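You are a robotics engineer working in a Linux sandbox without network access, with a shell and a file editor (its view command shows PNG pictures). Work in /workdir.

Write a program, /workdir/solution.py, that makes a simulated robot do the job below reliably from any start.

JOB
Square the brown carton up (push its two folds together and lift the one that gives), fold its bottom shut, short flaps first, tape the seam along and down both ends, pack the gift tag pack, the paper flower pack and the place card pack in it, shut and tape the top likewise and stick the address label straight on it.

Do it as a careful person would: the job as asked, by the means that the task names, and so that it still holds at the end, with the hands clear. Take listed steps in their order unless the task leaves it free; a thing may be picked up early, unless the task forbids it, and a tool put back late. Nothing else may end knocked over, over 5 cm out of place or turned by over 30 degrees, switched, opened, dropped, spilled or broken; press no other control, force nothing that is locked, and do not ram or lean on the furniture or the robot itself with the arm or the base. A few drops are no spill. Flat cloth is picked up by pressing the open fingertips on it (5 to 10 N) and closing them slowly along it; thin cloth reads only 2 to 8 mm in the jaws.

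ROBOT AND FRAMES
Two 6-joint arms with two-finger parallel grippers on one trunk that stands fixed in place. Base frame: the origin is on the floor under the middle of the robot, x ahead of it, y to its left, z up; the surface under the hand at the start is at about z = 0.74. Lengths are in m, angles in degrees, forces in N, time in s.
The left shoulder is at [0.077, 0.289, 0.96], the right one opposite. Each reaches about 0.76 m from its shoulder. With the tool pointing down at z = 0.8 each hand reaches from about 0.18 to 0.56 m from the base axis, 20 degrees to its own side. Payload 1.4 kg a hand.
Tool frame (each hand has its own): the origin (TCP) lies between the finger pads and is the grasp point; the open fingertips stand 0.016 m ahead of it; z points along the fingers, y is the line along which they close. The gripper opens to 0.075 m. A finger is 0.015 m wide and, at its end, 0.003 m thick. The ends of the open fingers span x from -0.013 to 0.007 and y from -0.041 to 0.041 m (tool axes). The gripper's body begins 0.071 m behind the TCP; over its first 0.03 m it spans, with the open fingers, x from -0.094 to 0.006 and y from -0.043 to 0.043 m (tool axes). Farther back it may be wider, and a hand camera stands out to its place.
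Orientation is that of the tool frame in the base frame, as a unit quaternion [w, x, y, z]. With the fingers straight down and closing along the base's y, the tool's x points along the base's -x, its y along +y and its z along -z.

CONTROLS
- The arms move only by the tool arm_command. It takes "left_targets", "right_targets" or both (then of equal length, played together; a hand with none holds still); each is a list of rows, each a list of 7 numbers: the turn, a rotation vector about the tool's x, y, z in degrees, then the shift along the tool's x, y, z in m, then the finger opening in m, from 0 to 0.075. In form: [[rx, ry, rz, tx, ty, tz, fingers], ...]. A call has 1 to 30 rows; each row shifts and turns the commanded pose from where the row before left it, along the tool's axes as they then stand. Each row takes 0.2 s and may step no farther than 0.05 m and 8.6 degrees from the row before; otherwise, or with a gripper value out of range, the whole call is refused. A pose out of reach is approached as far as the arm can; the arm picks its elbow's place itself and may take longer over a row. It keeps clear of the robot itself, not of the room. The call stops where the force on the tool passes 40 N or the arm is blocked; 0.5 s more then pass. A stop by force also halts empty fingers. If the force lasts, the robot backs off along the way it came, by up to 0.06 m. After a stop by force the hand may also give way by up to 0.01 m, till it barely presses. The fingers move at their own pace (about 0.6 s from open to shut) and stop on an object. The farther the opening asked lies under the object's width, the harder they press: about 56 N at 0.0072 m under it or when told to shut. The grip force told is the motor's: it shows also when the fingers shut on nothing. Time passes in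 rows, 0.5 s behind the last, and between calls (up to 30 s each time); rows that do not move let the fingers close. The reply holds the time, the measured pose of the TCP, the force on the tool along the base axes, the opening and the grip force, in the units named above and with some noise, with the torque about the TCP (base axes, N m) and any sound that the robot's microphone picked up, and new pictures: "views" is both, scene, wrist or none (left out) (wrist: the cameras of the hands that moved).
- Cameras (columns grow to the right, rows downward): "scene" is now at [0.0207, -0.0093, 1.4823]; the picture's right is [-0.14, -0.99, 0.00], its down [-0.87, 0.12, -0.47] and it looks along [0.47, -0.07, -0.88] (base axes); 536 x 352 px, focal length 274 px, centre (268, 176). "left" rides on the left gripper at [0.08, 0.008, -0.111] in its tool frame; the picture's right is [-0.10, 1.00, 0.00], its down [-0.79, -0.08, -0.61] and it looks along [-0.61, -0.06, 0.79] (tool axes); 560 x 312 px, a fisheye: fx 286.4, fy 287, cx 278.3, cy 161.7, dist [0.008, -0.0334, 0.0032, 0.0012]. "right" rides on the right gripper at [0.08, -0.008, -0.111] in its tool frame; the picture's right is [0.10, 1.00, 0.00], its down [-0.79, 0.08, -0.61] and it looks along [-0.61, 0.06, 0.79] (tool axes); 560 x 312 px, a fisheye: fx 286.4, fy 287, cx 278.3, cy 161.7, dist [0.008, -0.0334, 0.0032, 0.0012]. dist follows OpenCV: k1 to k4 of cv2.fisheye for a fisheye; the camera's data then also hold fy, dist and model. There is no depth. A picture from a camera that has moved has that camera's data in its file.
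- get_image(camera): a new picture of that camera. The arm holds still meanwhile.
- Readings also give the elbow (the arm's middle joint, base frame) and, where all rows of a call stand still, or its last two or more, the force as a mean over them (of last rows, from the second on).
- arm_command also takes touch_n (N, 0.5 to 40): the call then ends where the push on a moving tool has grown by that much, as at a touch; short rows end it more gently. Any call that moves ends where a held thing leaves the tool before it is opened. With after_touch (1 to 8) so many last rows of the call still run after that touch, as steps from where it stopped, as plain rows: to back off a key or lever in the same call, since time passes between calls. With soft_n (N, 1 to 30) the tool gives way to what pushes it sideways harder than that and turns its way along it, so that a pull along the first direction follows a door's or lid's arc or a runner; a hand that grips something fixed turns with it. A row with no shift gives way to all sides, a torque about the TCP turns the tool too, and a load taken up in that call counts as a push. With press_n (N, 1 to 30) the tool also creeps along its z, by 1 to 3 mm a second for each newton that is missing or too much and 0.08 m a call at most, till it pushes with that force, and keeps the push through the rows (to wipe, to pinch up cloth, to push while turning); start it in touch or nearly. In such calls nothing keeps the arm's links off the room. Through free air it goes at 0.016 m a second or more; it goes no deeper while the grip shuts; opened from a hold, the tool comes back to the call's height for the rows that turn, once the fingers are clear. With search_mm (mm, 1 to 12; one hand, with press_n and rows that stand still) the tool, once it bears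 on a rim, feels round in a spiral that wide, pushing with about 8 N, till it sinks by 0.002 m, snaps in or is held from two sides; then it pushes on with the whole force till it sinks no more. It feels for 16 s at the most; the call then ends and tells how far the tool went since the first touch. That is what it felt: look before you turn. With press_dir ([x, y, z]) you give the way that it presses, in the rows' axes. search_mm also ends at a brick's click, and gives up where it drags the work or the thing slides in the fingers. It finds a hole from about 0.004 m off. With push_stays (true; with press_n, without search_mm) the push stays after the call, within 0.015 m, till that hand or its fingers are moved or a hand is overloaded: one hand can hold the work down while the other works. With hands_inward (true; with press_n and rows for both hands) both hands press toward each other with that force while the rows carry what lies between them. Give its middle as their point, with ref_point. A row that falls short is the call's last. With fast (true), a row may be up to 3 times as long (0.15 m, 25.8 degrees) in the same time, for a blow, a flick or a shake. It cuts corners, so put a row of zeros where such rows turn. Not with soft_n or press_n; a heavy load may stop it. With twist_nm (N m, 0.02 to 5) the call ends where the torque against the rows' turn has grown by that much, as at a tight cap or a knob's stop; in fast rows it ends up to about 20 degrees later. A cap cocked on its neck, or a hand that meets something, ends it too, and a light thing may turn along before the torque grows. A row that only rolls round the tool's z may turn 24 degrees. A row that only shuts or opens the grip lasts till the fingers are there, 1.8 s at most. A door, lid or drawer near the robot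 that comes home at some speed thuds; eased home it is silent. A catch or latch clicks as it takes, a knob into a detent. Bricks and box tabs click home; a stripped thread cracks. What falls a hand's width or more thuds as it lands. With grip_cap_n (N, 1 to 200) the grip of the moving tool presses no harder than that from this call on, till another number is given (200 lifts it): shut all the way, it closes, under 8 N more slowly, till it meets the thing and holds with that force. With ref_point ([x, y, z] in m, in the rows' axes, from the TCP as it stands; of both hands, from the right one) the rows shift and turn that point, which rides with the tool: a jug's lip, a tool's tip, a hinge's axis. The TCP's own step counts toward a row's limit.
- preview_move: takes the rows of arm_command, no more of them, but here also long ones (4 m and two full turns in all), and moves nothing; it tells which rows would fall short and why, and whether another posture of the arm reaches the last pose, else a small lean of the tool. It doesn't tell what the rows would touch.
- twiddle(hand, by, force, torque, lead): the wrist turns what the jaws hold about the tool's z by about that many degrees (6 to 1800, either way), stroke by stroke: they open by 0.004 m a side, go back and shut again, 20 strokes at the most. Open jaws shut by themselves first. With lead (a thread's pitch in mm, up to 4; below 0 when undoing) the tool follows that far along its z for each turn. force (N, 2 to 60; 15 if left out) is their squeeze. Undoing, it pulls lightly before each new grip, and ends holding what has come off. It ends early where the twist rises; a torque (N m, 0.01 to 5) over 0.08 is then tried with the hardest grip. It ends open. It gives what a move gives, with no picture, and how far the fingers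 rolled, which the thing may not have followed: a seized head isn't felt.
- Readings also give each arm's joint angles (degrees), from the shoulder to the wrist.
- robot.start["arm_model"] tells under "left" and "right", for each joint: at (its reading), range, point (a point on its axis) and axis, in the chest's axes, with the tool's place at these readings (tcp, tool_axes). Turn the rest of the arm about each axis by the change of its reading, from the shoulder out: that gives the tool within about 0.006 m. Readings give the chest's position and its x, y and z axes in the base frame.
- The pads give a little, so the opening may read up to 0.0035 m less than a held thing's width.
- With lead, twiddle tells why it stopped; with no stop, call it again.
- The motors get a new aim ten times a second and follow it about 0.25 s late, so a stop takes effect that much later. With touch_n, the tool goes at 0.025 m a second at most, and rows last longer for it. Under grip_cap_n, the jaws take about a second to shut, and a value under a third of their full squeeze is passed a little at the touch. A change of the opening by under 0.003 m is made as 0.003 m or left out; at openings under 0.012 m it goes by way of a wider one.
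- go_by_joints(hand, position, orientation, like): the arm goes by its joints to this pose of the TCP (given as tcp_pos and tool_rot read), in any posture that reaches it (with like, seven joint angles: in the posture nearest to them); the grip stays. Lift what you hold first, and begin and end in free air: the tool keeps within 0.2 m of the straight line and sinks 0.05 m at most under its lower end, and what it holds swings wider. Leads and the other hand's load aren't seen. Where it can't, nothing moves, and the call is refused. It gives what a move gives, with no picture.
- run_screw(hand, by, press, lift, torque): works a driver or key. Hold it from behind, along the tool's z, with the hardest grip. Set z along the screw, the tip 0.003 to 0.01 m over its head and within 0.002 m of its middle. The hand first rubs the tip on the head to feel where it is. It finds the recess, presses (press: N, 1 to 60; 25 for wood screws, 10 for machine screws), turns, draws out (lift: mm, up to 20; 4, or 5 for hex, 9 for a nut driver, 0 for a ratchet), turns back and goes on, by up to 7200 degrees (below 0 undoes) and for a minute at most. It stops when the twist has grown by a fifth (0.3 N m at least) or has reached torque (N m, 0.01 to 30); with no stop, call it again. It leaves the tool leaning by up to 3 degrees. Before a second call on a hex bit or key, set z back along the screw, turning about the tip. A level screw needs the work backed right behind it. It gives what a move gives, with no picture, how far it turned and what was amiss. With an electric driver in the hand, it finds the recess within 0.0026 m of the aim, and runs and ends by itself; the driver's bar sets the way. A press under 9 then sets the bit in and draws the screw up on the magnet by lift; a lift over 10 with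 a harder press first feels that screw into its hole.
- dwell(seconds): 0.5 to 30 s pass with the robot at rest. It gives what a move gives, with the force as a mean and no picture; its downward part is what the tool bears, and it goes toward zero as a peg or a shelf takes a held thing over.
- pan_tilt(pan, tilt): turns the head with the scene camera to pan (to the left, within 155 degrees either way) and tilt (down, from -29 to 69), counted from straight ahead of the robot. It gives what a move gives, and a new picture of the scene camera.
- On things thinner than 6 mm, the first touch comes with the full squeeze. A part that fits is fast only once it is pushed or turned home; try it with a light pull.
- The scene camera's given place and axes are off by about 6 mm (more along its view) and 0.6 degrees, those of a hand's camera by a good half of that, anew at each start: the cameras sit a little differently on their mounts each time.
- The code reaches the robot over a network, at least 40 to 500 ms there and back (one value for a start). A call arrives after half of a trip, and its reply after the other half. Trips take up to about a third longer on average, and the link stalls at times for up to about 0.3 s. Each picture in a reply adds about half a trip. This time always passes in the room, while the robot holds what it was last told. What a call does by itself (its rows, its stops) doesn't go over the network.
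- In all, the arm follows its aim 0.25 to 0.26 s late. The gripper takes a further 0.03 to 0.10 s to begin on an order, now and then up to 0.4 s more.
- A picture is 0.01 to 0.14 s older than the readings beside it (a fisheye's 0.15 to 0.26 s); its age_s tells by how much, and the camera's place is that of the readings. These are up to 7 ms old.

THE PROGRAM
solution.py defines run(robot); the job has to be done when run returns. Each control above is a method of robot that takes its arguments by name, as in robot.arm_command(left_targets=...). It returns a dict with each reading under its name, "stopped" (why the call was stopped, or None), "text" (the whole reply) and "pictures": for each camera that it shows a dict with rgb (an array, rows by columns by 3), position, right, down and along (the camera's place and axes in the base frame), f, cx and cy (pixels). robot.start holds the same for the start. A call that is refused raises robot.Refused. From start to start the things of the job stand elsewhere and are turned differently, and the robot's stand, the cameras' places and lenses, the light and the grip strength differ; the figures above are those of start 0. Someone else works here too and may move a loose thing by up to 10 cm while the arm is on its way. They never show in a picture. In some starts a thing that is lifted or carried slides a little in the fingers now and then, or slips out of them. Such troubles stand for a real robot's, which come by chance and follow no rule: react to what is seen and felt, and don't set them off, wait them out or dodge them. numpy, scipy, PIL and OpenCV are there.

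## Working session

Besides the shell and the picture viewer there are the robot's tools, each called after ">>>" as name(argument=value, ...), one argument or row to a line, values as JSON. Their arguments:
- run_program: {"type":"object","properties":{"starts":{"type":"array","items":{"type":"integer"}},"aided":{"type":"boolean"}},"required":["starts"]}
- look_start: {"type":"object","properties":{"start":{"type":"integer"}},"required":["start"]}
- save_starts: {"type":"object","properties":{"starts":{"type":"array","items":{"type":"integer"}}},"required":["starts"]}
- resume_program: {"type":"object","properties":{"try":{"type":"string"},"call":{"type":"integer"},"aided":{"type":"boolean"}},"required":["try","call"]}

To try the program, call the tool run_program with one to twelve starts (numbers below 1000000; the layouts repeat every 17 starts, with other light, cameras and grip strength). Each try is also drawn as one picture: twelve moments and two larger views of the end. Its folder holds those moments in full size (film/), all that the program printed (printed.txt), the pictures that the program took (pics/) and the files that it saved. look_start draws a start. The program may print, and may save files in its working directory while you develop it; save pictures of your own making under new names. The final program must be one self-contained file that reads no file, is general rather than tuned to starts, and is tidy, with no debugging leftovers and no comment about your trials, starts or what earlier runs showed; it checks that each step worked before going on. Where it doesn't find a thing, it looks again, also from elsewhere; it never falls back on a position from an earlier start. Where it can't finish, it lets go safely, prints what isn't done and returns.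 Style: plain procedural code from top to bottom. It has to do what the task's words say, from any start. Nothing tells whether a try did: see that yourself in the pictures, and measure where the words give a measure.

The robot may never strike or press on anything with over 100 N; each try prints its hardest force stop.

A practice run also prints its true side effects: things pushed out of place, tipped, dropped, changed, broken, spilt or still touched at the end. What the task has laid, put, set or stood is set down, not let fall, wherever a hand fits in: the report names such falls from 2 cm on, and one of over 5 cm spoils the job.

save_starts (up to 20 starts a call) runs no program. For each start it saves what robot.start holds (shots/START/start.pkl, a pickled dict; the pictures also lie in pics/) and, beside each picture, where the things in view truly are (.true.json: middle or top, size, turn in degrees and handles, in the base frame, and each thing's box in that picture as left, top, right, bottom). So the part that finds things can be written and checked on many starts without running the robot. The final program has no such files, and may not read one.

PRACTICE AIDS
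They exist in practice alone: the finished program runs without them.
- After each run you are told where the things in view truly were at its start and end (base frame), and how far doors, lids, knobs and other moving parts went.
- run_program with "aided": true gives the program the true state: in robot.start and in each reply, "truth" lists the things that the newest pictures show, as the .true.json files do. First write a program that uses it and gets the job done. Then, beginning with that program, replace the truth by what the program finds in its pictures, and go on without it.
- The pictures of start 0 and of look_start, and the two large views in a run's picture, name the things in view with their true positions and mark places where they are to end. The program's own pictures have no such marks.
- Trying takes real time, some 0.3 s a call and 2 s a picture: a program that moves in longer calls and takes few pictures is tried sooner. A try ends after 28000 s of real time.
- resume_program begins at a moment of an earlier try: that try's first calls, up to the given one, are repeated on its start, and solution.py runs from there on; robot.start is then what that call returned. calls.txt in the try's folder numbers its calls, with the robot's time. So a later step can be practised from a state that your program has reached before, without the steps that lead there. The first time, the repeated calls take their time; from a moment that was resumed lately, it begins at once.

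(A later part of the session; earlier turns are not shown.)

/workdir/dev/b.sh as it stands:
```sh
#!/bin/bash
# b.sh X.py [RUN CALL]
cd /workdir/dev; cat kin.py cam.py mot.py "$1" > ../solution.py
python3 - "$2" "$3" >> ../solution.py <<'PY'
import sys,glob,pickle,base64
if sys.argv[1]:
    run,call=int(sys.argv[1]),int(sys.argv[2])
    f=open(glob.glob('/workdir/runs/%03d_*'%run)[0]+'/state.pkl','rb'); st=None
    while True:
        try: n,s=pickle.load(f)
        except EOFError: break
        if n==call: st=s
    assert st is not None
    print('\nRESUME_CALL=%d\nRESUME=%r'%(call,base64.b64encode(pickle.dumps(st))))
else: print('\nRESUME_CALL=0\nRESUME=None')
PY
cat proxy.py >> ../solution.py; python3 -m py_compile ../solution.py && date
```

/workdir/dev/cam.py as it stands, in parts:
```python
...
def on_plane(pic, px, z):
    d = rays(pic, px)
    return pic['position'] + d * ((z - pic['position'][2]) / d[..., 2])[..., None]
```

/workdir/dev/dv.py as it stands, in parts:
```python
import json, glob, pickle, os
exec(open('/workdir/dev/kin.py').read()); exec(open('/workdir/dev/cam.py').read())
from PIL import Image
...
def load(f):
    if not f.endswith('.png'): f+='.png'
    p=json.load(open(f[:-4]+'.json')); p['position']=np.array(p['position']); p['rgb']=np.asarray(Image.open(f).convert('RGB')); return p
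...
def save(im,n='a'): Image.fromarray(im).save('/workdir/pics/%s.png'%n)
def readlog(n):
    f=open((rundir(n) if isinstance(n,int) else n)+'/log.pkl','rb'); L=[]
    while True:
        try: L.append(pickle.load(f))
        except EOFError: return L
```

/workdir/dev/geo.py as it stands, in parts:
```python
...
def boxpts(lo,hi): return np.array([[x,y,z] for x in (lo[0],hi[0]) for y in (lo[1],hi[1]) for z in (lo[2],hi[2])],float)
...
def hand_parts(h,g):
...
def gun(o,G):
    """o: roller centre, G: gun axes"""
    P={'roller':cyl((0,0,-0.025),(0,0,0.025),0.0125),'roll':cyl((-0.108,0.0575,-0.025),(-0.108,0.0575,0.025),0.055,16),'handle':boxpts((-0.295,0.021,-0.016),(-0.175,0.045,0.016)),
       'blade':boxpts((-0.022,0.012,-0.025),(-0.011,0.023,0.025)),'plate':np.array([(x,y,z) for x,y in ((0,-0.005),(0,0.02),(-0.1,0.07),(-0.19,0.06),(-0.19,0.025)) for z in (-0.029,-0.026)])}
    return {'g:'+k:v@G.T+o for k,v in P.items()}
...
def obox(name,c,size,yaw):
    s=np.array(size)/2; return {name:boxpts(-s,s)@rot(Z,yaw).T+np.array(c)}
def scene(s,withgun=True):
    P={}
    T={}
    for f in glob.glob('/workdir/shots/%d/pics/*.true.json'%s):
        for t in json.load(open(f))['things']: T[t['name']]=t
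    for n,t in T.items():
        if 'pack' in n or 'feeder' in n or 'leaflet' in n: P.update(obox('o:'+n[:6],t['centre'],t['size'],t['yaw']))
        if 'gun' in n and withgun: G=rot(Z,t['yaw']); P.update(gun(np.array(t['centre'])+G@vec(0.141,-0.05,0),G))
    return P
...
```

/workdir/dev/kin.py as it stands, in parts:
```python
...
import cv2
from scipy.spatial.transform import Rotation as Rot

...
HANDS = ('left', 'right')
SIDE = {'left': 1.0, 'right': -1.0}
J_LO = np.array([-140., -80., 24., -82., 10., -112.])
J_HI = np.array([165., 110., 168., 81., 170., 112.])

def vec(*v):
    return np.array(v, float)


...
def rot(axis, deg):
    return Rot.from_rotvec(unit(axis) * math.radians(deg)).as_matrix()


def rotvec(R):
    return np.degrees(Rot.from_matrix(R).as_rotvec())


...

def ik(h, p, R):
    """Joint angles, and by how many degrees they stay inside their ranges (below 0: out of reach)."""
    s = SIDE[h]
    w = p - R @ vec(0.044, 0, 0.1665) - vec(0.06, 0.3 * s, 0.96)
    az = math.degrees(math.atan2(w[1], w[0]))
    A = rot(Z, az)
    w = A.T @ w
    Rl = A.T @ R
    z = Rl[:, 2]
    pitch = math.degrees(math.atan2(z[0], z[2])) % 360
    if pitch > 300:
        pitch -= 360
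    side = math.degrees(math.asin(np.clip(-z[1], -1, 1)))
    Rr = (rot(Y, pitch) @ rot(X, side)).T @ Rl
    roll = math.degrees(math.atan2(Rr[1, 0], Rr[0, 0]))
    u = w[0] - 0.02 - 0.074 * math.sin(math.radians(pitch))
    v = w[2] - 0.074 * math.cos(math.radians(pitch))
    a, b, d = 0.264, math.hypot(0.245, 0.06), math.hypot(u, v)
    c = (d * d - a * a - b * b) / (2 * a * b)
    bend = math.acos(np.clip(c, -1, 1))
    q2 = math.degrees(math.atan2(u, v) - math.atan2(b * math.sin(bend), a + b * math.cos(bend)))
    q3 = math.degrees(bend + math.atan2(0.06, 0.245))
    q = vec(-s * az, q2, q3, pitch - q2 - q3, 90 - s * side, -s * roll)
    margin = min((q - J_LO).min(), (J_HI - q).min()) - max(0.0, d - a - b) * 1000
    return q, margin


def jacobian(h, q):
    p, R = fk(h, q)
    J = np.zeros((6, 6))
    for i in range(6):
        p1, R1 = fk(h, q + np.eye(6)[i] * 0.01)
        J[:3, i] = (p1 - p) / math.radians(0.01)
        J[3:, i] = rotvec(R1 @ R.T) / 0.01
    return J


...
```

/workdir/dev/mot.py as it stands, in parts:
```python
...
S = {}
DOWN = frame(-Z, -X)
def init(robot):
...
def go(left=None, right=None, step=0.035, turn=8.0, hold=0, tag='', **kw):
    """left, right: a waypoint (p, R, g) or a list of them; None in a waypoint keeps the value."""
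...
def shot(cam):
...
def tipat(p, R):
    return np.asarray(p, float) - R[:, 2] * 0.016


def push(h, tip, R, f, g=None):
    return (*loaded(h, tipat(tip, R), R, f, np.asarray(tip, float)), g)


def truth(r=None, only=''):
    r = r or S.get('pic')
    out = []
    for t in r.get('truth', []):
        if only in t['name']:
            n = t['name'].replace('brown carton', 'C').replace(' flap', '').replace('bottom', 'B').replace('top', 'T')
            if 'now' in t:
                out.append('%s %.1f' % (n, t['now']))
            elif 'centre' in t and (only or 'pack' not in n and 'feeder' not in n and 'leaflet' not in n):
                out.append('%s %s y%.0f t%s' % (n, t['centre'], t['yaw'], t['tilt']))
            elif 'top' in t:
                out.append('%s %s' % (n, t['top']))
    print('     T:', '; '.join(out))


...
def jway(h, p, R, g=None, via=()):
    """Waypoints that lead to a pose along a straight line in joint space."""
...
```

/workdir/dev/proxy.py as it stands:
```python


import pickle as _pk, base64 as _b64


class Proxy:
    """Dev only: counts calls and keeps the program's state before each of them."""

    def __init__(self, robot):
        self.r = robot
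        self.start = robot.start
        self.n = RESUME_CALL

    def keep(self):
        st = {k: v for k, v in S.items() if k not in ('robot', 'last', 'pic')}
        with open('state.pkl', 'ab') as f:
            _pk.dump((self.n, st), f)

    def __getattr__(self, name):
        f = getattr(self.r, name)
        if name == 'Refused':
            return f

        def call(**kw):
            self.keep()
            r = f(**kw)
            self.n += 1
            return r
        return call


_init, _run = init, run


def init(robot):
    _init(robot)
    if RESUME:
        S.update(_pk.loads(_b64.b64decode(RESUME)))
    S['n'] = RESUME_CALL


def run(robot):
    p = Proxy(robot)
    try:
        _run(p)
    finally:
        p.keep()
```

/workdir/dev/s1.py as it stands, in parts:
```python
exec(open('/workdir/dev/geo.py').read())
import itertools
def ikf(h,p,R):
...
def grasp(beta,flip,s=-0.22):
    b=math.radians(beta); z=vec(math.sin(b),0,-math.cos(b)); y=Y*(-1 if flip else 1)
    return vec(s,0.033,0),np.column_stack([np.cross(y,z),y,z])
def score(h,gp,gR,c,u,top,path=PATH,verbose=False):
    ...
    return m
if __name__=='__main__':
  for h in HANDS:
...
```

```bash
cd /workdir; cat > dev/lay.py <<'EOF'
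exec(open('/workdir/dev/geo.py').read())
def things(s):
    T={}
    for f in glob.glob('/workdir/shots/%d/pics/*.true.json'%s):
        for t in json.load(open(f))['things']: T[t['name']]=t
    for d in glob.glob('/workdir/runs/021_start%d'%s):
        for t in readlog(d)[-1][4]['truth']: T[t['name']]=t
    if 'brown carton' not in T:
        t=T['brown carton inside']; T['brown carton']=dict(centre=list(np.array(t['top'])+rot(Z,t['yaw'])@vec(0,0.04,-0.076)),yaw=t['yaw'])
    return T
def scene(s,withgun=True):
    P={}
    for n,t in things(s).items():
        if 'pack' in n or 'feeder' in n or 'leaflet' in n: P.update(obox('o:'+n[:6],t['centre'],t['size'],t['yaw']))
        if 'gun' in n and withgun: G=rot(Z,t['yaw']); P.update(gun(np.array(t['centre'])+G@vec(0.141,-0.05,0),G))
    return P
if __name__=='__main__':
  ims=[]
  for s in range(17):
    T=things(s); im=np.full((190,300,3),255,np.uint8); k=250
    def px(p): return (int((0.38-p[1])*k),int((0.9-p[0])*k))
    def poly(v,c): cv2.fillConvexPoly(im,cv2.convexHull(np.array([px(p) for p in v])),c)
    for y in np.arange(-0.8,0.4,0.1): cv2.line(im,px((0.2,y)),px((0.9,y)),(225,225,225) if abs(y)>0.01 else (150,150,150))
    for x in np.arange(0.2,0.9,0.1): cv2.line(im,px((x,-0.8)),px((x,0.4)),(225,225,225) if abs(x-0.4)>0.01 else (150,150,150))
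    c=T['brown carton']; R=rot(Z,c['yaw']); poly(boxpts((-0.11,-0.121,0),(0.26,0.121,0))@R.T+c['centre'],(210,170,110))
    for n,v in scene(s).items(): poly(v,(90,120,230) if n[0]=='g' else (60,60,60) if 'label' in n else (200,200,200) if 'carton' in n else (220,80,120))
    cv2.putText(im,str(s),(2,14),0,0.5,(0,0,0)); ims.append(im)
  ims+= [np.zeros_like(im)]*3
  save(np.vstack([np.hstack(ims[i*5:i*5+5]) for i in range(4)]))
EOF
python3 dev/lay.py; python3 - <<'EOF'
from PIL import Image
import glob
fs=[sorted(glob.glob('/workdir/runs/021_start%d/pics/*scene.png'%s))[-1] for s in (1,5,6,7,8,9)]
M=Image.new('RGB',(536*3,352*2))
for i,f in enumerate(fs): M.paste(Image.open(f),((i%3)*536,(i//3)*352))
M.save('/workdir/pics/b.png')
EOF
```

```text
(no output)
```

View /workdir/pics/a.png

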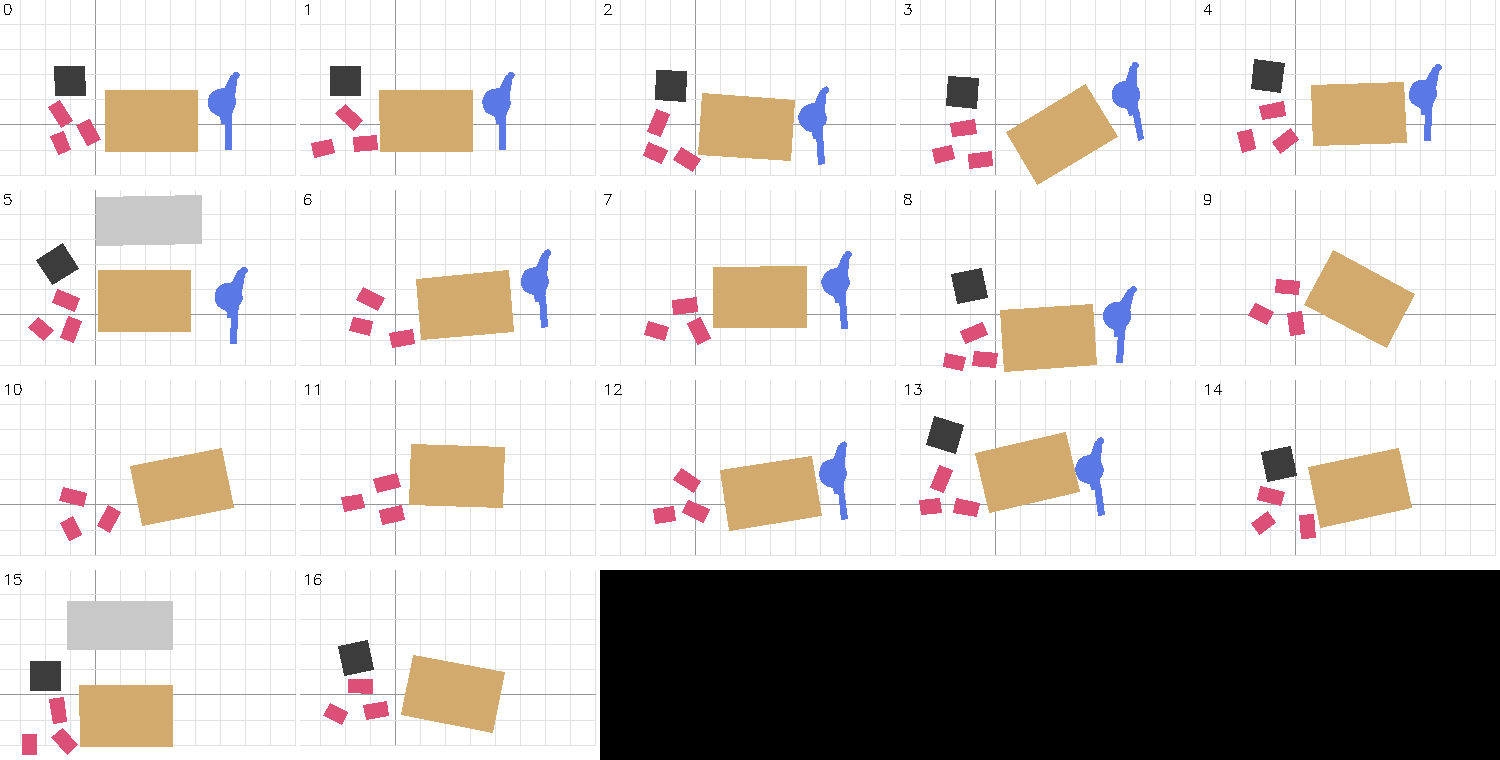

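View /workdir/pics/b.png

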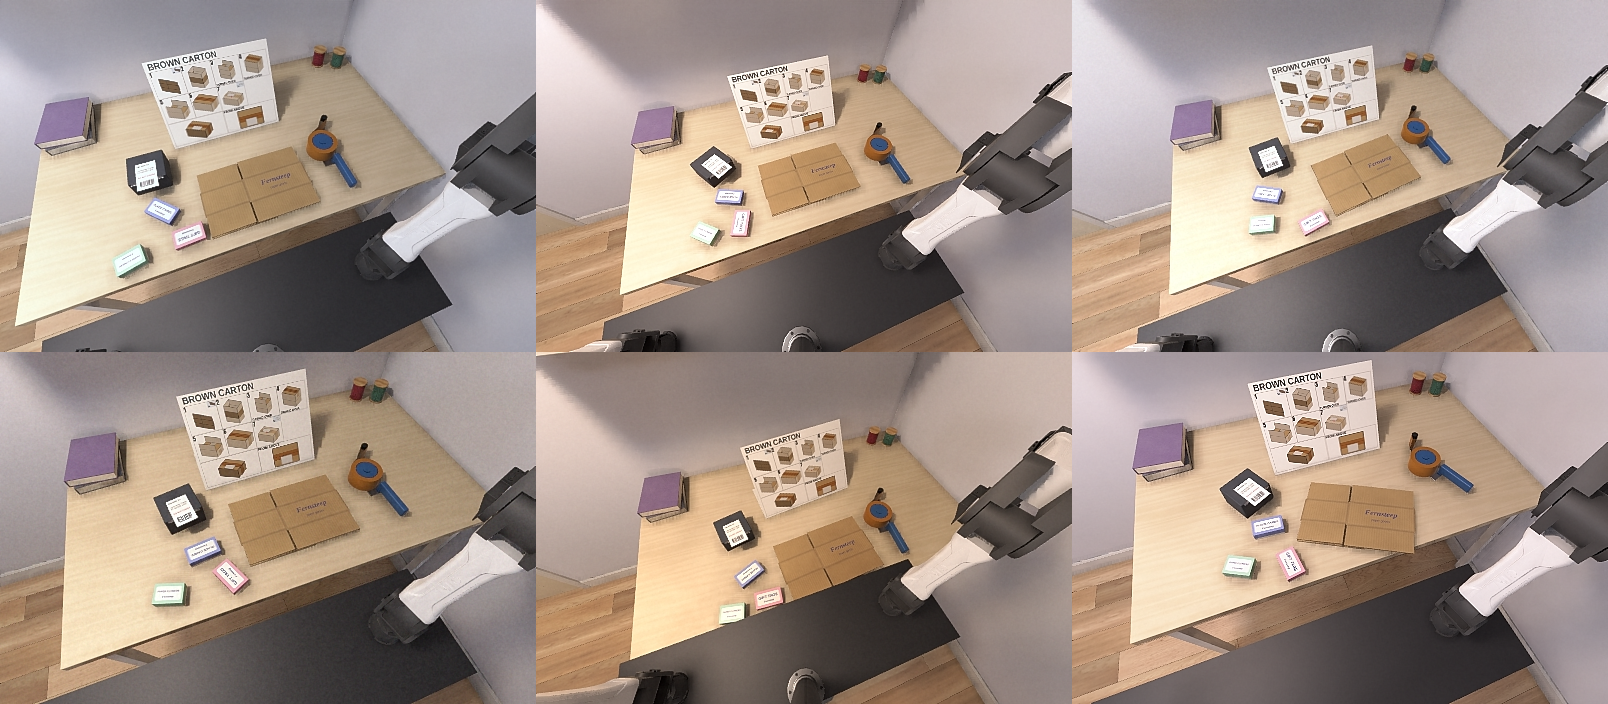

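```bash
cd /workdir; cat > dev/s3.py <<'EOF'
__name__='x'
exec(open('/workdir/dev/s1.py').read())
import s1 if False else None
EOF
cat > dev/s3.py <<'EOF'
__name__='x'
exec(open('/workdir/dev/s1.py').read())
J_LO[3]=-88; J_HI[2]=172
p=load(sorted(glob.glob('/workdir/runs/021_start8/pics/*scene.png'))[-1])
for z in (0.90,0.92,0.94): print(z,on_plane(p,np.array([[83,311],[375,207],[423,283]],float),z).round(3).tolist())
for beta in (0,20,-15):
  gp,gR=grasp(beta,1,-0.195)
  for top,emin in ((0.912,-10),(0.838,-10),(0.838,5)):
    path=[(-0.1225,0.05,85),(-0.1225,-0.01,80),(-0.09,-0.0125,60),(0,-0.0125,45),(0.11,-0.0125,25),(0.1225,0.0,emin+5),(0.1225,0.05,emin),(0.1225,0.05,25)]
    print('beta',beta,'top',top,'emin',emin)
    for cx in (0.38,0.42,0.46,0.50):
        row=[]
        for cy in (-0.28,-0.2,-0.12,-0.04):
            r=[(round(score('right',gp,gR,(cx,cy),rot(Z,psi)@X,top,path)),psi) for psi in range(50,150,10)]
            ok=[p for m,p in r if m>=0]
            row.append('%3d@%3d [%s]'%(*max(r),('%3d-%3d'%(ok[0],ok[-1]) if ok else '       ')))
        print('  ',cx,' | '.join(row))
EOF
python3 dev/s3.py
```

```text
0.9 [[0.161, 0.395, 0.9], [0.148, -0.422, 0.9], [-0.07, -0.411, 0.9]]
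0.92 [[0.156, 0.381, 0.92], [0.144, -0.409, 0.92], [-0.067, -0.398, 0.92]]
0.94 [[0.152, 0.367, 0.94], [0.14, -0.395, 0.94], [-0.063, -0.385, 0.94]]
beta 0 top 0.912 emin -10
   0.38   8@ 80 [ 60- 90] |  10@100 [ 70-110] |  12@110 [ 90-120] |  12@120 [100-130]
   0.42  12@ 80 [ 60- 90] |  12@100 [ 70-110] |  12@110 [ 90-120] |  12@120 [110-130]
   0.46  12@ 90 [ 70-100] |  12@100 [ 80-110] |  12@110 [ 90-120] |  12@120 [110-130]
   0.5  12@ 90 [ 70-100] |  12@100 [ 80-110] |  12@110 [100-120] |  12@120 [110-130]
beta 0 top 0.838 emin -10
   0.38 -12@ 90 [       ] |  -2@100 [       ] |   8@110 [110-110] |  12@120 [110-130]
   0.42 -12@100 [       ] |  -6@110 [       ] |  12@110 [110-110] |  12@120 [110-130]
   0.46 -12@100 [       ] | -12@110 [       ] |   0@120 [120-120] |  12@120 [120-130]
   0.5 -12@100 [       ] | -12@110 [       ] |   2@120 [120-120] |   5@120 [120-130]
beta 0 top 0.838 emin 5
   0.38   3@ 90 [ 90- 90] |   5@100 [100-100] |   8@110 [100-120] |  17@120 [100-130]
   0.42   6@ 90 [ 70- 90] |  10@100 [ 80-100] |  15@110 [ 90-120] |  19@120 [110-130]
   0.46  12@ 80 [ 70- 90] |  14@ 90 [ 80-110] |  19@100 [ 90-120] |  23@110 [110-130]
   0.5  20@ 80 [ 70-100] |  21@ 90 [ 80-110] |  23@100 [100-120] |  26@110 [110-130]
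beta 20 top 0.912 emin -10
   0.38 -16@ 50 [       ] | -16@100 [       ] |  -8@120 [       ] |  -1@130 [       ]
   0.42 -12@100 [       ] |  -7@110 [       ] |  -1@120 [       ] |   2@130 [130-130]
   0.46  -3@100 [       ] |   0@110 [110-110] |   3@120 [120-120] |   5@130 [120-130]
   0.5   3@100 [ 90-100] |   4@110 [100-110] |   5@120 [110-120] |   6@130 [120-130]
beta 20 top 0.838 emin -10
   0.38 -20@ 90 [       ] | -16@100 [       ] |  -9@120 [       ] |  -1@130 [       ]
   0.42 -17@100 [       ] | -10@110 [       ] |  -2@120 [       ] |   2@130 [130-130]
   0.46 -17@100 [       ] | -16@120 [       ] |   2@120 [120-120] |   5@130 [120-130]
   0.5 -17@110 [       ] | -15@120 [       ] |  -9@130 [       ] |   6@130 [130-130]
beta 20 top 0.838 emin 5
   0.38  -2@110 [       ] |  -1@120 [       ] |   3@130 [130-130] |   8@140 [130-140]
   0.42   4@110 [100-110] |   5@120 [110-120] |   8@130 [110-130] |  10@140 [120-140]
   0.46   5@100 [ 90-110] |   6@120 [100-120] |   9@120 [110-130] |  13@130 [120-140]
   0.5  10@100 [ 80-110] |  11@110 [ 90-120] |  14@120 [110-130] |  18@130 [120-140]
beta -15 top 0.912 emin -10
   0.38   1@ 90 [ 80- 90] |   4@100 [ 90-100] |   9@110 [ 90-120] |  12@110 [ 90-130]
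   0.42   6@ 80 [ 70- 90] |   8@100 [ 60-100] |  11@110 [ 80-120] |  12@110 [100-130]
   0.46  13@ 80 [ 60- 90] |  13@ 90 [ 70-110] |  13@ 90 [ 80-120] |  13@120 [100-130]
   0.5  13@ 70 [ 60-100] |  12@ 90 [ 80-110] |  13@110 [ 90-120] |  14@120 [100-130]
beta -15 top 0.838 emin -10
   0.38 -30@100 [       ] | -27@120 [       ] | -20@130 [       ] | -14@130 [       ]
   0.42 -22@110 [       ] | -19@120 [       ] | -15@120 [       ] |  -9@130 [       ]
   0.46 -15@100 [       ] | -14@110 [       ] | -10@120 [       ] |  -4@130 [       ]
   0.5  -9@100 [       ] |  -9@110 [       ] |  -5@120 [       ] |  -1@130 [       ]
beta -15 top 0.838 emin 5
   0.38 -30@100 [       ] | -27@120 [       ] | -20@130 [       ] | -14@130 [       ]
   0.42 -22@110 [       ] | -19@120 [       ] | -15@120 [       ] |  -9@130 [       ]
   0.46 -15@100 [       ] | -14@110 [       ] | -10@120 [       ] |  -4@130 [       ]
   0.5  -9@100 [       ] |  -8@110 [       ] |  -5@120 [       ] |  -1@130 [       ]
```

```bash
cd /workdir; cat > dev/s4.py <<'EOF'
__name__='x'
exec(open('/workdir/dev/s1.py').read())
J_LO[3]=-86; J_HI[3]=84; J_HI[2]=170
def hull(h,g):
    P=np.vstack(list(hand_parts(h,g).values())); return P[ConvexHull(P).vertices]
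def turn_score(h,Rrel,g,c,yaw,z0,z1,verbose=False):
    s=SIDE[h]; W=rot(Z,yaw); m=99; H=hull(h,g) if (h,g) not in HC else HC[h,g]; HC[h,g]=H
    for a,z in ((0,z0),(45,0.895),(90,z1)):
        R=W@rot(Y,a)@Rrel; tip=vec(c[0],c[1],z)+W@Y*s*0.112; p=tip-R[:,2]*0.016
        q,k=ikf(h,p,R); Pw=H@R.T+p; low=(Pw[:,2].min()-0.745)*1000
        w=p-R@vec(0.044,0,0.1665); plate=max(w[0]-0.2,w[2]-0.96)*1000
        if verbose: print(h,a,q.round(0),round(k),round(low),round(plate))
        m=min(m,k,low,plate+5)
    return m
HC={}
def cands(h,mode):
    s=SIDE[h]
    for spin in range(0,360,10):
        if mode=='open':
            for tau in (-40,-30,-20,0,20,30,42):
                yield (spin,tau),rot(Y,spin)@rot(X,-s*(90-abs(tau)))@rot(Z,-s*90*(1 if tau>=0 else -1))@DOWN
        else:
            for tau in (30,40,50,58):
              for roll in ((0,180) if mode=='edge' else range(0,360,30)):
                R=rot(Y,spin)@rot(X,-s*(90-tau))@rot(Z,roll)@DOWN
                if ((hull(h,0)@R.T)[:,1]*s).min()<-0.016*math.cos(math.radians(tau))-0.008: continue
                yield (spin,tau,roll),R
for mode,g in (('open',0.04),('edge',0),('point',0)):
  CA={h:list(cands(h,mode)) for h in HANDS}
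  for c in ((0.42,-0.1),(0.44,-0.2),(0.46,-0.28)):
    for yaw in (0,-15,-30):
        out=[]
        for z0,z1 in ((0.815,0.86),(0.86,0.815),(0.815,0.80)):
            out.append([max((round(turn_score(h,R,g,c,yaw,z0,z1)),k) for k,R in CA[h]) for h in HANDS])
        print(mode,c,yaw,out)
EOF
python3 dev/s4.py
```

```text
open (0.42, -0.1) 0 [[(13, (310, 30)), (8, (290, -40))], [(22, (300, 42)), (14, (290, -40))], [(13, (310, 30)), (13, (290, -40))]]
open (0.42, -0.1) -15 [[(9, (290, -30)), (10, (310, -40))], [(14, (280, -30)), (11, (310, -40))], [(12, (290, -40)), (6, (310, -40))]]
open (0.42, -0.1) -30 [[(-11, (260, -30)), (3, (340, 30))], [(-7, (270, 42)), (7, (330, 42))], [(-11, (260, -40)), (3, (340, 30))]]
open (0.44, -0.2) 0 [[(16, (300, 30)), (-3, (280, -40))], [(19, (300, 30)), (1, (280, -40))], [(16, (300, 30)), (1, (280, -40))]]
open (0.44, -0.2) -15 [[(8, (290, 20)), (9, (290, -40))], [(11, (280, 30)), (14, (290, -40))], [(5, (280, 30)), (13, (290, -40))]]
open (0.44, -0.2) -30 [[(-13, (250, -40)), (9, (310, -40))], [(-2, (250, -40)), (7, (320, -30))], [(-13, (250, -40)), (6, (310, -40))]]
open (0.46, -0.28) 0 [[(19, (300, 20)), (-16, (270, -40))], [(25, (290, 30)), (-9, (270, -40))], [(18, (290, 30)), (-9, (270, -40))]]
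open (0.46, -0.28) -15 [[(12, (270, 20)), (1, (280, -40))], [(12, (270, 20)), (3, (280, -40))], [(1, (260, 30)), (3, (280, -40))]]
open (0.46, -0.28) -30 [[(-25, (250, 0)), (7, (290, -30))], [(1, (240, 30)), (17, (290, -40))], [(-31, (250, 42)), (9, (300, -40))]]
edge (0.42, -0.1) 0 [[(13, (310, 30, 0)), (0, (290, 58, 0))], [(24, (300, 40, 0)), (8, (290, 50, 0))], [(12, (300, 50, 0)), (2, (290, 58, 0))]]
edge (0.42, -0.1) -15 [[(-20, (280, 50, 0)), (9, (310, 30, 0))], [(16, (280, 30, 0)), (13, (310, 30, 0))], [(-18, (280, 58, 0)), (10, (310, 40, 0))]]
edge (0.42, -0.1) -30 [[(-48, (260, 30, 0)), (8, (330, 40, 0))], [(-16, (260, 50, 0)), (12, (320, 58, 0))], [(-39, (270, 58, 0)), (7, (320, 58, 0))]]
edge (0.44, -0.2) 0 [[(13, (310, 30, 0)), (-18, (280, 58, 0))], [(26, (290, 40, 0)), (6, (280, 58, 0))], [(9, (300, 40, 0)), (-9, (290, 58, 0))]]
edge (0.44, -0.2) -15 [[(-31, (280, 30, 0)), (0, (290, 58, 0))], [(10, (270, 30, 0)), (10, (290, 40, 0))], [(-28, (280, 30, 0)), (0, (290, 58, 0))]]
edge (0.44, -0.2) -30 [[(-54, (210, 30, 0)), (10, (310, 30, 0))], [(-17, (240, 30, 0)), (13, (310, 30, 0))], [(-54, (210, 30, 0)), (7, (310, 40, 0))]]
edge (0.46, -0.28) 0 [[(-8, (0, 30, 180)), (-26, (280, 30, 180))], [(19, (280, 30, 0)), (-5, (270, 50, 0))], [(-12, (300, 30, 0)), (-21, (280, 58, 0))]]
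edge (0.46, -0.28) -15 [[(-44, (200, 30, 0)), (-16, (290, 58, 0))], [(-12, (250, 30, 0)), (6, (280, 58, 0))], [(-44, (200, 30, 0)), (-6, (290, 58, 0))]]
edge (0.46, -0.28) -30 [[(-54, (210, 30, 0)), (-2, (290, 50, 0))], [(-16, (220, 30, 0)), (11, (290, 40, 0))], [(-54, (210, 30, 0)), (4, (300, 40, 0))]]
point (0.42, -0.1) 0 [[(19, (300, 40, 30)), (8, (290, 40, 270))], [(24, (300, 40, 300)), (15, (290, 50, 270))], [(18, (300, 50, 60)), (15, (290, 40, 270))]]
point (0.42, -0.1) -15 [[(11, (280, 30, 60)), (14, (300, 30, 330))], [(18, (280, 30, 30)), (14, (310, 40, 300))], [(12, (290, 40, 90)), (12, (310, 40, 270))]]
point (0.42, -0.1) -30 [[(-11, (260, 40, 90)), (9, (330, 30, 330))], [(0, (270, 50, 90)), (12, (320, 58, 0))], [(-1, (270, 50, 90)), (7, (320, 58, 0))]]
point (0.44, -0.2) 0 [[(24, (300, 40, 30)), (2, (280, 50, 270))], [(26, (290, 40, 330)), (9, (280, 50, 270))], [(16, (300, 30, 270)), (8, (280, 50, 300))]]
point (0.44, -0.2) -15 [[(11, (280, 30, 60)), (9, (290, 40, 270))], [(13, (270, 30, 60)), (14, (290, 40, 300))], [(5, (280, 50, 90)), (15, (290, 40, 300))]]
point (0.44, -0.2) -30 [[(-12, (250, 30, 120)), (14, (310, 30, 300))], [(-2, (250, 40, 90)), (13, (310, 30, 0))], [(-12, (250, 30, 120)), (9, (320, 40, 270))]]
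point (0.46, -0.28) 0 [[(19, (290, 30, 270)), (-9, (270, 50, 270))], [(25, (290, 30, 270)), (-2, (270, 50, 300))], [(18, (290, 30, 270)), (-7, (270, 50, 300))]]
point (0.46, -0.28) -15 [[(1, (260, 30, 270)), (3, (280, 50, 300))], [(6, (260, 30, 300)), (10, (280, 50, 270))], [(3, (260, 30, 300)), (4, (280, 50, 300))]]
point (0.46, -0.28) -30 [[(-26, (240, 40, 300)), (10, (290, 40, 300))], [(1, (240, 30, 270)), (18, (290, 40, 300))], [(-21, (240, 40, 300)), (12, (300, 40, 270))]]
```

```bash
cd /workdir; python3 - <<'EOF'
s=open('dev/kin.py').read()
a=s.index('def ik(h, p, R):'); b=s.index('def jacobian')
s=s[:a]+'''def ik(h, p, R):
    """Joint angles, and by how many degrees they stay inside their ranges (below 0: out of reach)."""
    s = SIDE[h]
    w = p - R @ WRIST - (0.06, 0.3 * s, 0.96)
    az = math.atan2(w[1], w[0])
    c, n = math.cos(az), math.sin(az)
    x, _, z = R.T @ np.array([[c, -n, 0], [n, c, 0], [0, 0, 1]])
    pitch = (math.atan2(z[0], z[2]) + 1) % (2 * math.pi) - 1
    side = math.asin(max(-1, min(1, -z[1])))
    cp, sp, cs, ss = math.cos(pitch), math.sin(pitch), math.cos(side), math.sin(side)
    roll = math.atan2(x @ (sp * ss, cs, cp * ss), x @ (cp, 0, -sp))
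    u, v = math.hypot(w[0], w[1]) - 0.02 - 0.074 * sp, w[2] - 0.074 * cp
    a, b, d = 0.264, math.hypot(0.245, 0.06), math.hypot(u, v)
    bend = math.acos(max(-1, min(1, (d * d - a * a - b * b) / (2 * a * b))))
    q2 = math.atan2(u, v) - math.atan2(b * math.sin(bend), a + b * math.cos(bend))
    q3 = bend + math.atan2(0.06, 0.245)
    q = np.degrees([-s * az, q2, q3, pitch - q2 - q3, math.pi / 2 - s * side, -s * roll])
    return q, min((q - J_LO).min(), (J_HI - q).min()) - max(0.0, d - a - b) * 1000


'''+s[b:]
s=s.replace('''J_LO = np.array([-140., -80., 24., -82., 10., -112.])
J_HI = np.array([165., 110., 168., 81., 170., 112.])''','''J_LO = np.array([-140., -80., 24., -87., 8., -115.])
J_HI = np.array([165., 110., 172., 83., 172., 115.])
WRIST = np.array([0.044, 0, 0.1665])
TABLE = 0.74''')
s=s.replace('from scipy.spatial','from scipy.optimize import minimize\nfrom scipy.spatial')
s+='''

def hand_points(opening):
    """Points on the hand's skin in the tool frame, the ends of the fingers left out."""
    pts = []
    for z in np.arange(-0.01, -0.072, -0.012):
        back, thick = max(z - 0.025, -0.095), 0.003 + 0.26 * (0.016 - z)
        pts += [(x, s * (opening / 2 + thick), z) for x in np.linspace(0.006, back, int(-back / 0.016) + 2) for s in (1, -1)]
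    pts += [(x, y, z) for x in np.linspace(-0.095, 0.005, 7) for y in np.linspace(-0.043, 0.043, 6) for z in (-0.07, -0.093)]
    pts += [(-0.045 + 0.03 * math.cos(a), 0.03 * math.sin(a), z) for a in np.arange(8) * math.pi / 4 for z in np.arange(-0.11, -0.2, -0.02)]
    pts += [(x, 0, -0.122) for x in np.arange(0, 0.07, 0.015)]
    pts += [(x, y, z) for x in (0.07, 0.088, 0.105) for y in (-0.022, 0, 0.022) for z in (-0.104, -0.138)]
    return np.array(pts)


def clearance(pts, boxes):
    """How far each point lies outside the table and the boxes (middle, axes, half sizes)."""
    d = pts[:, 2] - TABLE
    for c, A, half in boxes:
        e = np.abs((pts - c) @ A) - half
        d = np.minimum(d, np.linalg.norm(np.maximum(e, 0), axis=1) + np.minimum(e.max(1), 0))
    return d


def posture(h, tips, wishes, opening=0.0, boxes=(), stiff=(1, 1, 1), room=0.012, margin=10):
    """The turn of the tool, in its own axes, that brings the wished orientations within reach and clear of the boxes."""
    skin = hand_points(opening)

    def cost(v):
        D = Rot.from_rotvec(np.radians(v)).as_matrix()
        total = ((v * stiff) ** 2).sum() * 0.02
        for tip, wish in zip(tips, wishes):
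            R = wish @ D
            p = tip - R[:, 2] * 0.016
            w = p - R @ WRIST
            total += max(0, margin - ik(h, p, R)[1]) ** 2 + (1000 * max(0, min(0.2 - w[0], 0.97 - w[2]))) ** 2
            total += (1000 * max(0, room - clearance(skin @ R.T + p, boxes).min())) ** 2
        return total
    v = minimize(cost, np.zeros(3), method='Nelder-Mead',
                 options=dict(initial_simplex=np.vstack([np.zeros(3), 15 * np.eye(3)]) - 4, xatol=0.5, fatol=0.3, maxfev=150)).x
    return Rot.from_rotvec(np.radians(v)).as_matrix()
'''
open('dev/kin.py','w').write(s)
EOF
cat > dev/s5.py <<'EOF'
exec(open('/workdir/dev/geo.py').read())
import time
def cboxes(c,W,rim,ang):
    # ang: near, left, far, right flap angles
    B=[(vec(c[0],c[1],(rim+0.74)/2),W,vec(0.077,0.112,(rim-0.74)/2))]
    return B
for c,yaw in (((0.42,-0.16),0),((0.46,-0.2),0),((0.46,-0.2),15),((0.46,-0.25),15)):
  W=rot(Z,yaw); a,b=W[:,0],W[:,1]; print(c,yaw)
  for rim in (0.907,0.835):
    o=vec(c[0],c[1],rim)
    walls=[(o+s*a*0.074+Z*(0.075-0.167)/2,W,vec(0.002,0.11,0.121)) for s in (1,-1)]+[(o+s*b*0.109-Z*0.085,W,vec(0.075,0.002,0.083)) for s in (1,-1)]
    for h in HANDS:
        s=SIDE[h]; out=[]
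        for ph in (0,60,100,140):
            f=math.radians(ph); tip=o+s*b*(0.107-0.05*math.sin(f))+Z*(0.05*math.cos(f)-0.003)
            wish=W@rot(X,-s*35)@rot(Z,-s*90)@DOWN
            t=time.time(); R=wish@posture(h,[tip],[wish],0.0,walls,room=0.006); t=time.time()-t
            p=tip-R[:,2]*0.016; q,m=ik(h,p,R)
            out.append('%s m%d c%d'%((W.T@rotvec(R@wish.T)).round(0),m,1000*clearance(hand_points(0)@R.T+p,walls).min()))
        print('  ',rim,h,' | '.join(out),round(t,2))
EOF
python3 dev/s5.py
```

```text
(0.42, -0.16) 0
   0.907 left [-0.  0.  0.] m24 c60 | [ 0. -0. -0.] m27 c33 | [-0. -0.  0.] m34 c28 | [ 9. -0.  0.] m28 c5 0.01
   0.907 right [-0. -3. -2.] m9 c57 | [-0. -0.  0.] m14 c33 | [0. 0. 0.] m22 c28 | [-9. -0. -0.] m27 c5 0.01
   0.835 left [-0. -0.  0.] m40 c60 | [-0. -0.  0.] m43 c33 | [-0. -0.  0.] m48 c28 | [ 9.  0. -0.] m40 c5 0.01
   0.835 right [-0. -0. -0.] m18 c60 | [0. 0. 0.] m26 c33 | [0. 0. 0.] m27 c28 | [-9. -0. -0.] m29 c5 0.02
(0.46, -0.2) 0
   0.907 left [-2. -2.  1.] m9 c59 | [-4. -3.  2.] m9 c27 | [-3. -2.  2.] m10 c23 | [-7. -0. -0.] m31 c2 0.01
   0.907 right [-2. -7. -5.] m9 c53 | [-0. -2. -1.] m10 c29 | [ 0. -0. -0.] m14 c28 | [-9. -0. -0.] m20 c5 0.01
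   0.835 left [ 0.  0. -0.] m23 c60 | [-0. -1.  0.] m10 c32 | [-0. -0.  0.] m13 c28 | [-7. -0. -0.] m39 c2 0.01
   0.835 right [-0.  0. -0.] m10 c60 | [0. 0. 0.] m19 c33 | [0. 0. 0.] m20 c28 | [-9. -0. -0.] m22 c5 0.01
(0.46, -0.2) 15
   0.907 left [ 0. -0.  0.] m29 c60 | [-0.  0.  0.] m12 c33 | [ 0. -0. -0.] m18 c28 | [-7.  0.  0.] m49 c2 0.01
   0.907 right [ -8. -11. -12.] m9 c46 | [-4. -8. -6.] m9 c17 | [-3. -4. -5.] m9 c18 | [-10.  -1.  -3.] m9 c5 0.01
   0.835 left [-0. -0.  0.] m45 c60 | [ 0. -0.  0.] m31 c33 | [ 0. -0.  0.] m33 c28 | [ 9.  0. -0.] m22 c5 0.01
   0.835 right [-6. -3. -9.] m9 c55 | [-3.  0. -5.] m9 c30 | [-2.  1. -4.] m9 c26 | [-10.  -1.  -3.] m9 c5 0.01
(0.46, -0.25) 15
   0.907 left [-1. -2.  1.] m10 c59 | [-6. -2.  2.] m10 c28 | [-5. -2.  1.] m10 c25 | [-7. -8. -1.] m41 c2 0.01
   0.907 right [-11. -11. -16.] m9 c42 | [ -7.  -8. -11.] m9 c16 | [ -6.  -3. -10.] m9 c14 | [-11.   1.  -9.] m9 c5 0.01
   0.835 left [ 0. -0.  0.] m27 c60 | [-2. -1. -0.] m10 c31 | [-2.  1.  1.] m9 c27 | [-7.  0.  0.] m40 c2 0.01
   0.835 right [ -8.  -2. -15.] m9 c52 | [ -5.   1. -10.] m9 c29 | [-5.  2. -9.] m9 c23 | [-11.  -0.  -9.] m9 c5 0.01
```

```bash
cd /workdir; cat > dev/job.py <<'EOF'


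def tru(r=None):
    r = r or shot('scene')
    T = {t['name']: t for t in r['truth']}
    S.setdefault('T', {}).update(T)
    return T


def report(tag=''):
    T = tru()
    a = [t['now'] if 'back' not in n else 180 - t['now'] for n, t in T.items() if n.endswith('wall')]
    fl = ['%s%s %.0f' % (n.split()[2][0], n.split()[3][0].upper(), t['now']) for n, t in T.items() if 'flap' in n]
    c = T.get('brown carton', {})
    print('   ', tag, 'wall', np.round(a[:1], 1), c.get('centre'), c.get('yaw'), c.get('tilt'), 'in', T.get('brown carton inside', {}).get('top'), ' '.join(sorted(fl, key=lambda s: s[1] + s[0])),
          [t for n, t in T.items() if 'tape' in n and 'gun' not in n])
    return T


PARK_G = rot(Z, 35)
PARK_O = vec(0.36, -0.58, 0.769) - PARK_G @ vec(-0.2, 0.033, 0)


def park_gun():
    t = S['T']['blue tape gun']
    G = rot(Z, t['yaw'])
    o = np.array(t['centre']) + G @ vec(0.141, -0.05, 0)
    hold = vec(-0.213, 0.033, -0.005)
    p0, p1 = o + G @ hold, PARK_O + PARK_G @ hold
    go(right=[(p0 + Z * 0.09, G @ DOWN, 0.06), (p0, G @ DOWN)])
    go(right=(None, None, 0.0), hold=2)
    go(right=[(p0 + Z * 0.035, G @ DOWN), (p1 + Z * 0.035, PARK_G @ DOWN), (p1, PARK_G @ DOWN)], step=0.02)
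    go(right=(None, None, 0.06), hold=2)
    go(right=(p1 + Z * 0.09, None))


def square(over=150):
    t = S['T']['brown carton']
    W = rot(Z, t['yaw'] + 90)
    a, b = W[:, 0], W[:, 1]
    fold = np.array([*t['centre'][:2], 0]) + b * 0.11

    def at(y, z):
        return fold + b * y + Z * z

    def tilt(d):
        return W @ rot(X, d) @ rot(Y, -20) @ DOWN

    def arc(th, tr, f, shift=0.0, d=0.012):
        an = math.radians(th)
        R = tilt(tr)
        c = at(shift - 0.207 - 0.152 * math.cos(an), 0.744 + 0.152 * math.sin(an))
        return push('right', c + d * R[:, 2] - 0.004 * W @ rot(X, tr) @ Y, R, W @ vec(*f))

    def lf(tl, f, shift=0.0, z=0.745, fz=-6):
        return push('left', at(0.006 + shift, z), tilt(-tl), W @ vec(0, -f, fz))
    RL, RR = tilt(-20), tilt(3)
    go(left=(tipat(at(0.004, 0.80), RL), RL, 0.0), right=(tipat(at(-0.38, 0.82), RR), RR, 0.0))
    go(left=(tipat(at(0.006, 0.75), RL), RL, 0.0), right=(tipat(at(-0.38, 0.75), RR), RR, 0.0), step=0.02)
    go(left=lf(20, 2), right=push('right', at(-0.378, 0.742), RR, [0, 0, -2]), step=0.01)
    go(left=lf(20, 18), right=push('right', at(-0.358, 0.742), RR, W @ vec(0, 22, -1)), step=0.012, turn=4)
    go(left=[lf(20, 18), lf(20, 11), lf(20, 6), lf(22, 3, 0.005, 0.752, 0), lf(28, 3, -0.015, 0.755, 0), lf(34, 3, -0.035, 0.755, 0), lf(40, 3, -0.05, 0.755, 0)],
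       right=[arc(9, 3, [0, 22, -1], 0, 0.008), arc(16, 3, [0, 14, -1]), arc(30, 0, [0, 8, -1]), arc(45, -5, [0, 4, -1]), arc(60, -15, [0, 3, -1], -0.02), arc(75, -25, [0, 2, -2], -0.04), arc(90, -35, [0, 2, -3], -0.055)], step=0.012, turn=4)
    go(right=arc(100, -40, [0, 3, -8], -0.055), step=0.012, turn=4)
    report('100')
    R = tilt(-40)
    go(left=[(tipat(at(-0.02, 0.80), R), R), (tipat(at(0.16, 0.90) - a * 0.05, R), R)])
    go(right=[arc(th, -35, [0, 1, -4], -0.055) for th in (115, 130, 140, over)], step=0.012, turn=4)
    report('over')
    go(right=[arc(th, -30, [0, 0, -1], -0.055) for th in (135, 120, 105, 90, 75)] + [(tipat(at(-0.36, 0.92), tilt(-10)), tilt(-10))], step=0.015, turn=5)
    return report('rest')


def clasp_pose(h, spin):
    s = SIDE[h]
    if h == 'left':
        return rot(Y, spin - 60) @ rot(X, -60) @ rot(Z, -90) @ DOWN
    return rot(Y, spin - 72) @ rot(X, 50) @ rot(Z, -90) @ DOWN


def turn_over(c0, yaw0, c1, yaw1, way):
    """Takes the carton between both hands by its ends and gives it a quarter turn about its length."""
    s0, s1 = (0, 90) if way > 0 else (90, 0)

    def hands(c, yaw, spin, out, f):
        W = rot(Z, yaw)
        return {h: push(h, c + W @ Y * SIDE[h] * (0.111 + out), W @ clasp_pose(h, spin), W @ Y * -SIDE[h] * f + Z * 0.5 * (f > 0), 0.04) for h in HANDS}

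    def run(ways, **kw):
        go(**{h: [w[h] for w in ways] for h in HANDS}, **kw)
    top = 0.897
    w = hands(vec(c0[0], c0[1], 0.93), yaw0, s0, 0.05, 0)
    J = {h: jway(h, *w[h]) for h in HANDS}
    go(**J, turn=8.5, step=0.045)
    run([hands(c0, yaw0, s0, 0.03, 0)])
    run([hands(c0, yaw0, s0, 0.0, 1), hands(c0, yaw0, s0, 0.0, 7)], step=0.01)
    ways = []
    for k in np.linspace(0, 1, 7):
        c = c0 + (c1 - c0) * k
        c[2] = top - 0.015 * (k in (0, 1))
        ways.append(hands(c, yaw0 + (yaw1 - yaw0) * k, s0 + (s1 - s0) * k, 0, 7))
    run(ways + [hands(c1 - Z * 0.004, yaw1, s1, 0, 7)], step=0.015, turn=5)
    report('turned')
    run([hands(c1, yaw1, s1, 0, 0), hands(c1, yaw1, s1, 0.04, 0)], step=0.012)
EOF
cat > dev/p1.py <<'EOF'


def run(robot):
    init(robot); S['quiet'] = 1
    tru(robot.start)
    park_gun()
    T = square()
    c = T.get('brown carton') or S['T']['brown carton']
    turn_over(vec(*c['centre'][:2], 0.817), c['yaw'] + 90, vec(0.42, -0.17, 0.861), -5, 1)
    report('stood')
EOF
sed -i 's/cat kin.py cam.py mot.py "$1"/cat kin.py cam.py mot.py job.py "$1"/' dev/b.sh; dev/b.sh p1.py
```

```text
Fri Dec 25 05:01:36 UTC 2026
```

>>> run_program(
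  starts=[0],
  aided=true,
)

```text
start 0: the program ran to its end; ended at 51 s after 25 calls; force stops 1, the hardest at 50 N; side effects: none; picture: runs/022_start0/film.png
truly, at the start (base frame, m): brown carton middle [0.417, -0.15, 0.742], turned -90.0 degrees; gift tag pack middle [0.37, 0.026, 0.752], turned 28.0 degrees; brown carton inside top [0.377, -0.15, 0.818], turned -90.0 degrees; paper flower pack middle [0.328, 0.137, 0.757], turned -158.0 degrees; place card pack middle [0.443, 0.137, 0.755], turned -147.0 degrees; address label middle [0.544, 0.1, 0.815], turned -90.0 degrees; brown carton front bottom flap middle [0.333, -0.15, 0.742], turned to 0.0 degrees (shut 90.0, open 0.0); brown carton left bottom flap middle [0.337, -0.115, 0.748], turned to 0.0 degrees (shut 90.0, open 0.0); brown carton back bottom flap middle [0.333, -0.3, 0.751], turned to 0.0 degrees (shut 90.0, open 0.0); brown carton left wall middle [0.417, -0.115, 0.748], turned to 2.0 degrees (shut 90.0, open 0.0); brown carton back wall middle [0.417, -0.3, 0.751], turned to 178.0 degrees (shut 90.0, open 0.0); brown carton front top flap middle [0.501, -0.15, 0.742], turned to 0.0 degrees (shut 90.0, open 0.0); brown carton left top flap middle [0.497, -0.115, 0.748], turned to 0.0 degrees (shut 90.0, open 0.0); brown carton back top flap middle [0.501, -0.3, 0.751], turned to 0.0 degrees (shut 90.0, open 0.0); label feeder middle [0.577, 0.1, 0.777], turned -90.0 degrees; blue tape gun middle [0.457, -0.515, 0.769], turned 0.0 degrees
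truly, at the end (base frame, m): brown carton middle [0.411, -0.072, 0.755], turned -87.0 degrees; gift tag pack middle [0.306, 0.044, 0.752], turned 20.0 degrees; brown carton inside top [0.372, -0.083, 0.831], turned -87.0 degrees; paper flower pack middle [0.328, 0.137, 0.757], turned -158.0 degrees; place card pack middle [0.443, 0.137, 0.755], turned -147.0 degrees; address label middle [0.544, 0.1, 0.815], turned -90.0 degrees; brown carton left wall middle [0.409, -0.038, 0.773], turned to 8.0 degrees (shut 90.0, open 0.0); brown carton left top flap middle [0.489, -0.035, 0.773], turned to 0.0 degrees (shut 90.0, open 0.0); brown carton front top flap middle [0.495, -0.069, 0.755], turned to 0.6 degrees (shut 90.0, open 0.0); brown carton left bottom flap middle [0.33, -0.042, 0.773], turned to 0.0 degrees (shut 90.0, open 0.0); brown carton back wall middle [0.418, -0.223, 0.762], turned to 172.0 degrees (shut 90.0, open 0.0); brown carton right top flap middle [0.499, -0.253, 0.743], turned to 0.0 degrees (shut 90.0, open 0.0); brown carton right bottom flap middle [0.34, -0.26, 0.743], turned to 0.0 degrees (shut 90.0, open 0.0); brown carton back top flap middle [0.502, -0.219, 0.762], turned to -0.0 degrees (shut 90.0, open 0.0); brown carton front bottom flap middle [0.327, -0.076, 0.755], turned to 0.7 degrees (shut 90.0, open 0.0); brown carton back bottom flap middle [0.334, -0.227, 0.762], turned to -0.0 degrees (shut 90.0, open 0.0)
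truly, parts that move: brown carton front bottom flap turns from 90 (shut) to 0 (open) degrees: 0 at the start, 0 to 1 on the way, 0.7 at the end; brown carton left bottom flap turns from 90 (shut) to 0 (open) degrees: 0 at the start, 0 to 0 on the way, 0 at the end; brown carton back bottom flap turns from 90 (shut) to 0 (open) degrees: 0 at the start, 0 to 0 on the way, -0 at the end; brown carton left wall turns from 90 (shut) to 0 (open) degrees: 2 at the start, 2 to 74.7 on the way, 8 at the end; brown carton back wall turns from 90 (shut) to 0 (open) degrees: 178 at the start, 105.3 to 178 on the way, 172 at the end; brown carton front top flap turns from 90 (shut) to 0 (open) degrees: 0 at the start, 0 to 0.6 on the way, 0.6 at the end; brown carton left top flap turns from 90 (shut) to 0 (open) degrees: 0 at the start, 0 to 0 on the way, 0 at the end; brown carton back top flap turns from 90 (shut) to 0 (open) degrees: 0 at the start, 0 to 0 on the way, -0 at the end
     stopped in row 19 (left hand): the force on the tool passed its limit at 50 N (the readings are from after the stop); the commanded pose is now the measured one
#12 pic scene
    100 wall [74.7] [0.422, -0.135, 0.743] -92.0 1 in [0.382, -0.134, 0.819] bB 0 fB 0 lB 0 rB 0 bT 0 fT 0 lT 0 []
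#15 pic scene
    over wall [21.5] [0.411, -0.075, 0.754] -87.0 7 in [0.372, -0.086, 0.831] bB -0 fB 1 lB 0 rB 0 bT -0 fT 1 lT -0 []
#17 pic scene
    rest wall [21.5] [0.411, -0.075, 0.754] -87.0 7 in [0.372, -0.086, 0.831] bB -0 fB 1 lB 0 rB 0 bT -0 lT -0 []
   !! reach left -3.8 [ 25.  42. 156. -91.  56. -74.]
     left hand out of reach, approached as far as the arm can: row 4 (row 4: joint 4 at its end (1 is at the shoulder); short by 0.017 m and 0.0 degrees)
   !! reach left -3.7 [ 31.  42. 152. -91.  57. -72.]
     left hand out of reach, approached as far as the arm can: row 6 (row 6: joint 4 at its end (1 is at the shoulder); short by 0.007 m and 2.0 degrees)
   !! reach right -1.2 [-22.  46.  86.  84.  45.  67.]
#23 pic scene
    turned wall [8.] [0.411, -0.072, 0.755] -87.0 7 in [0.372, -0.083, 0.831] bB -0 fB 1 lB 0 rB 0 bT -0 fT 1 lT 0 []
   !! reach right -2.7 [-28.  53.  80.  86.  51.  62.]
#25 pic scene
    stood wall [8.] [0.411, -0.072, 0.755] -87.0 7 in [0.372, -0.083, 0.831] bB -0 fB 1 lB 0 rB 0 bT -0 fT 1 lT 0 []
```

```bash
cd /workdir; python3 dev/v.py last 3 1.3 s-5:@110,30,490,270 
```

```text
/workdir/runs/022_start0 5 (1482, 624)
```

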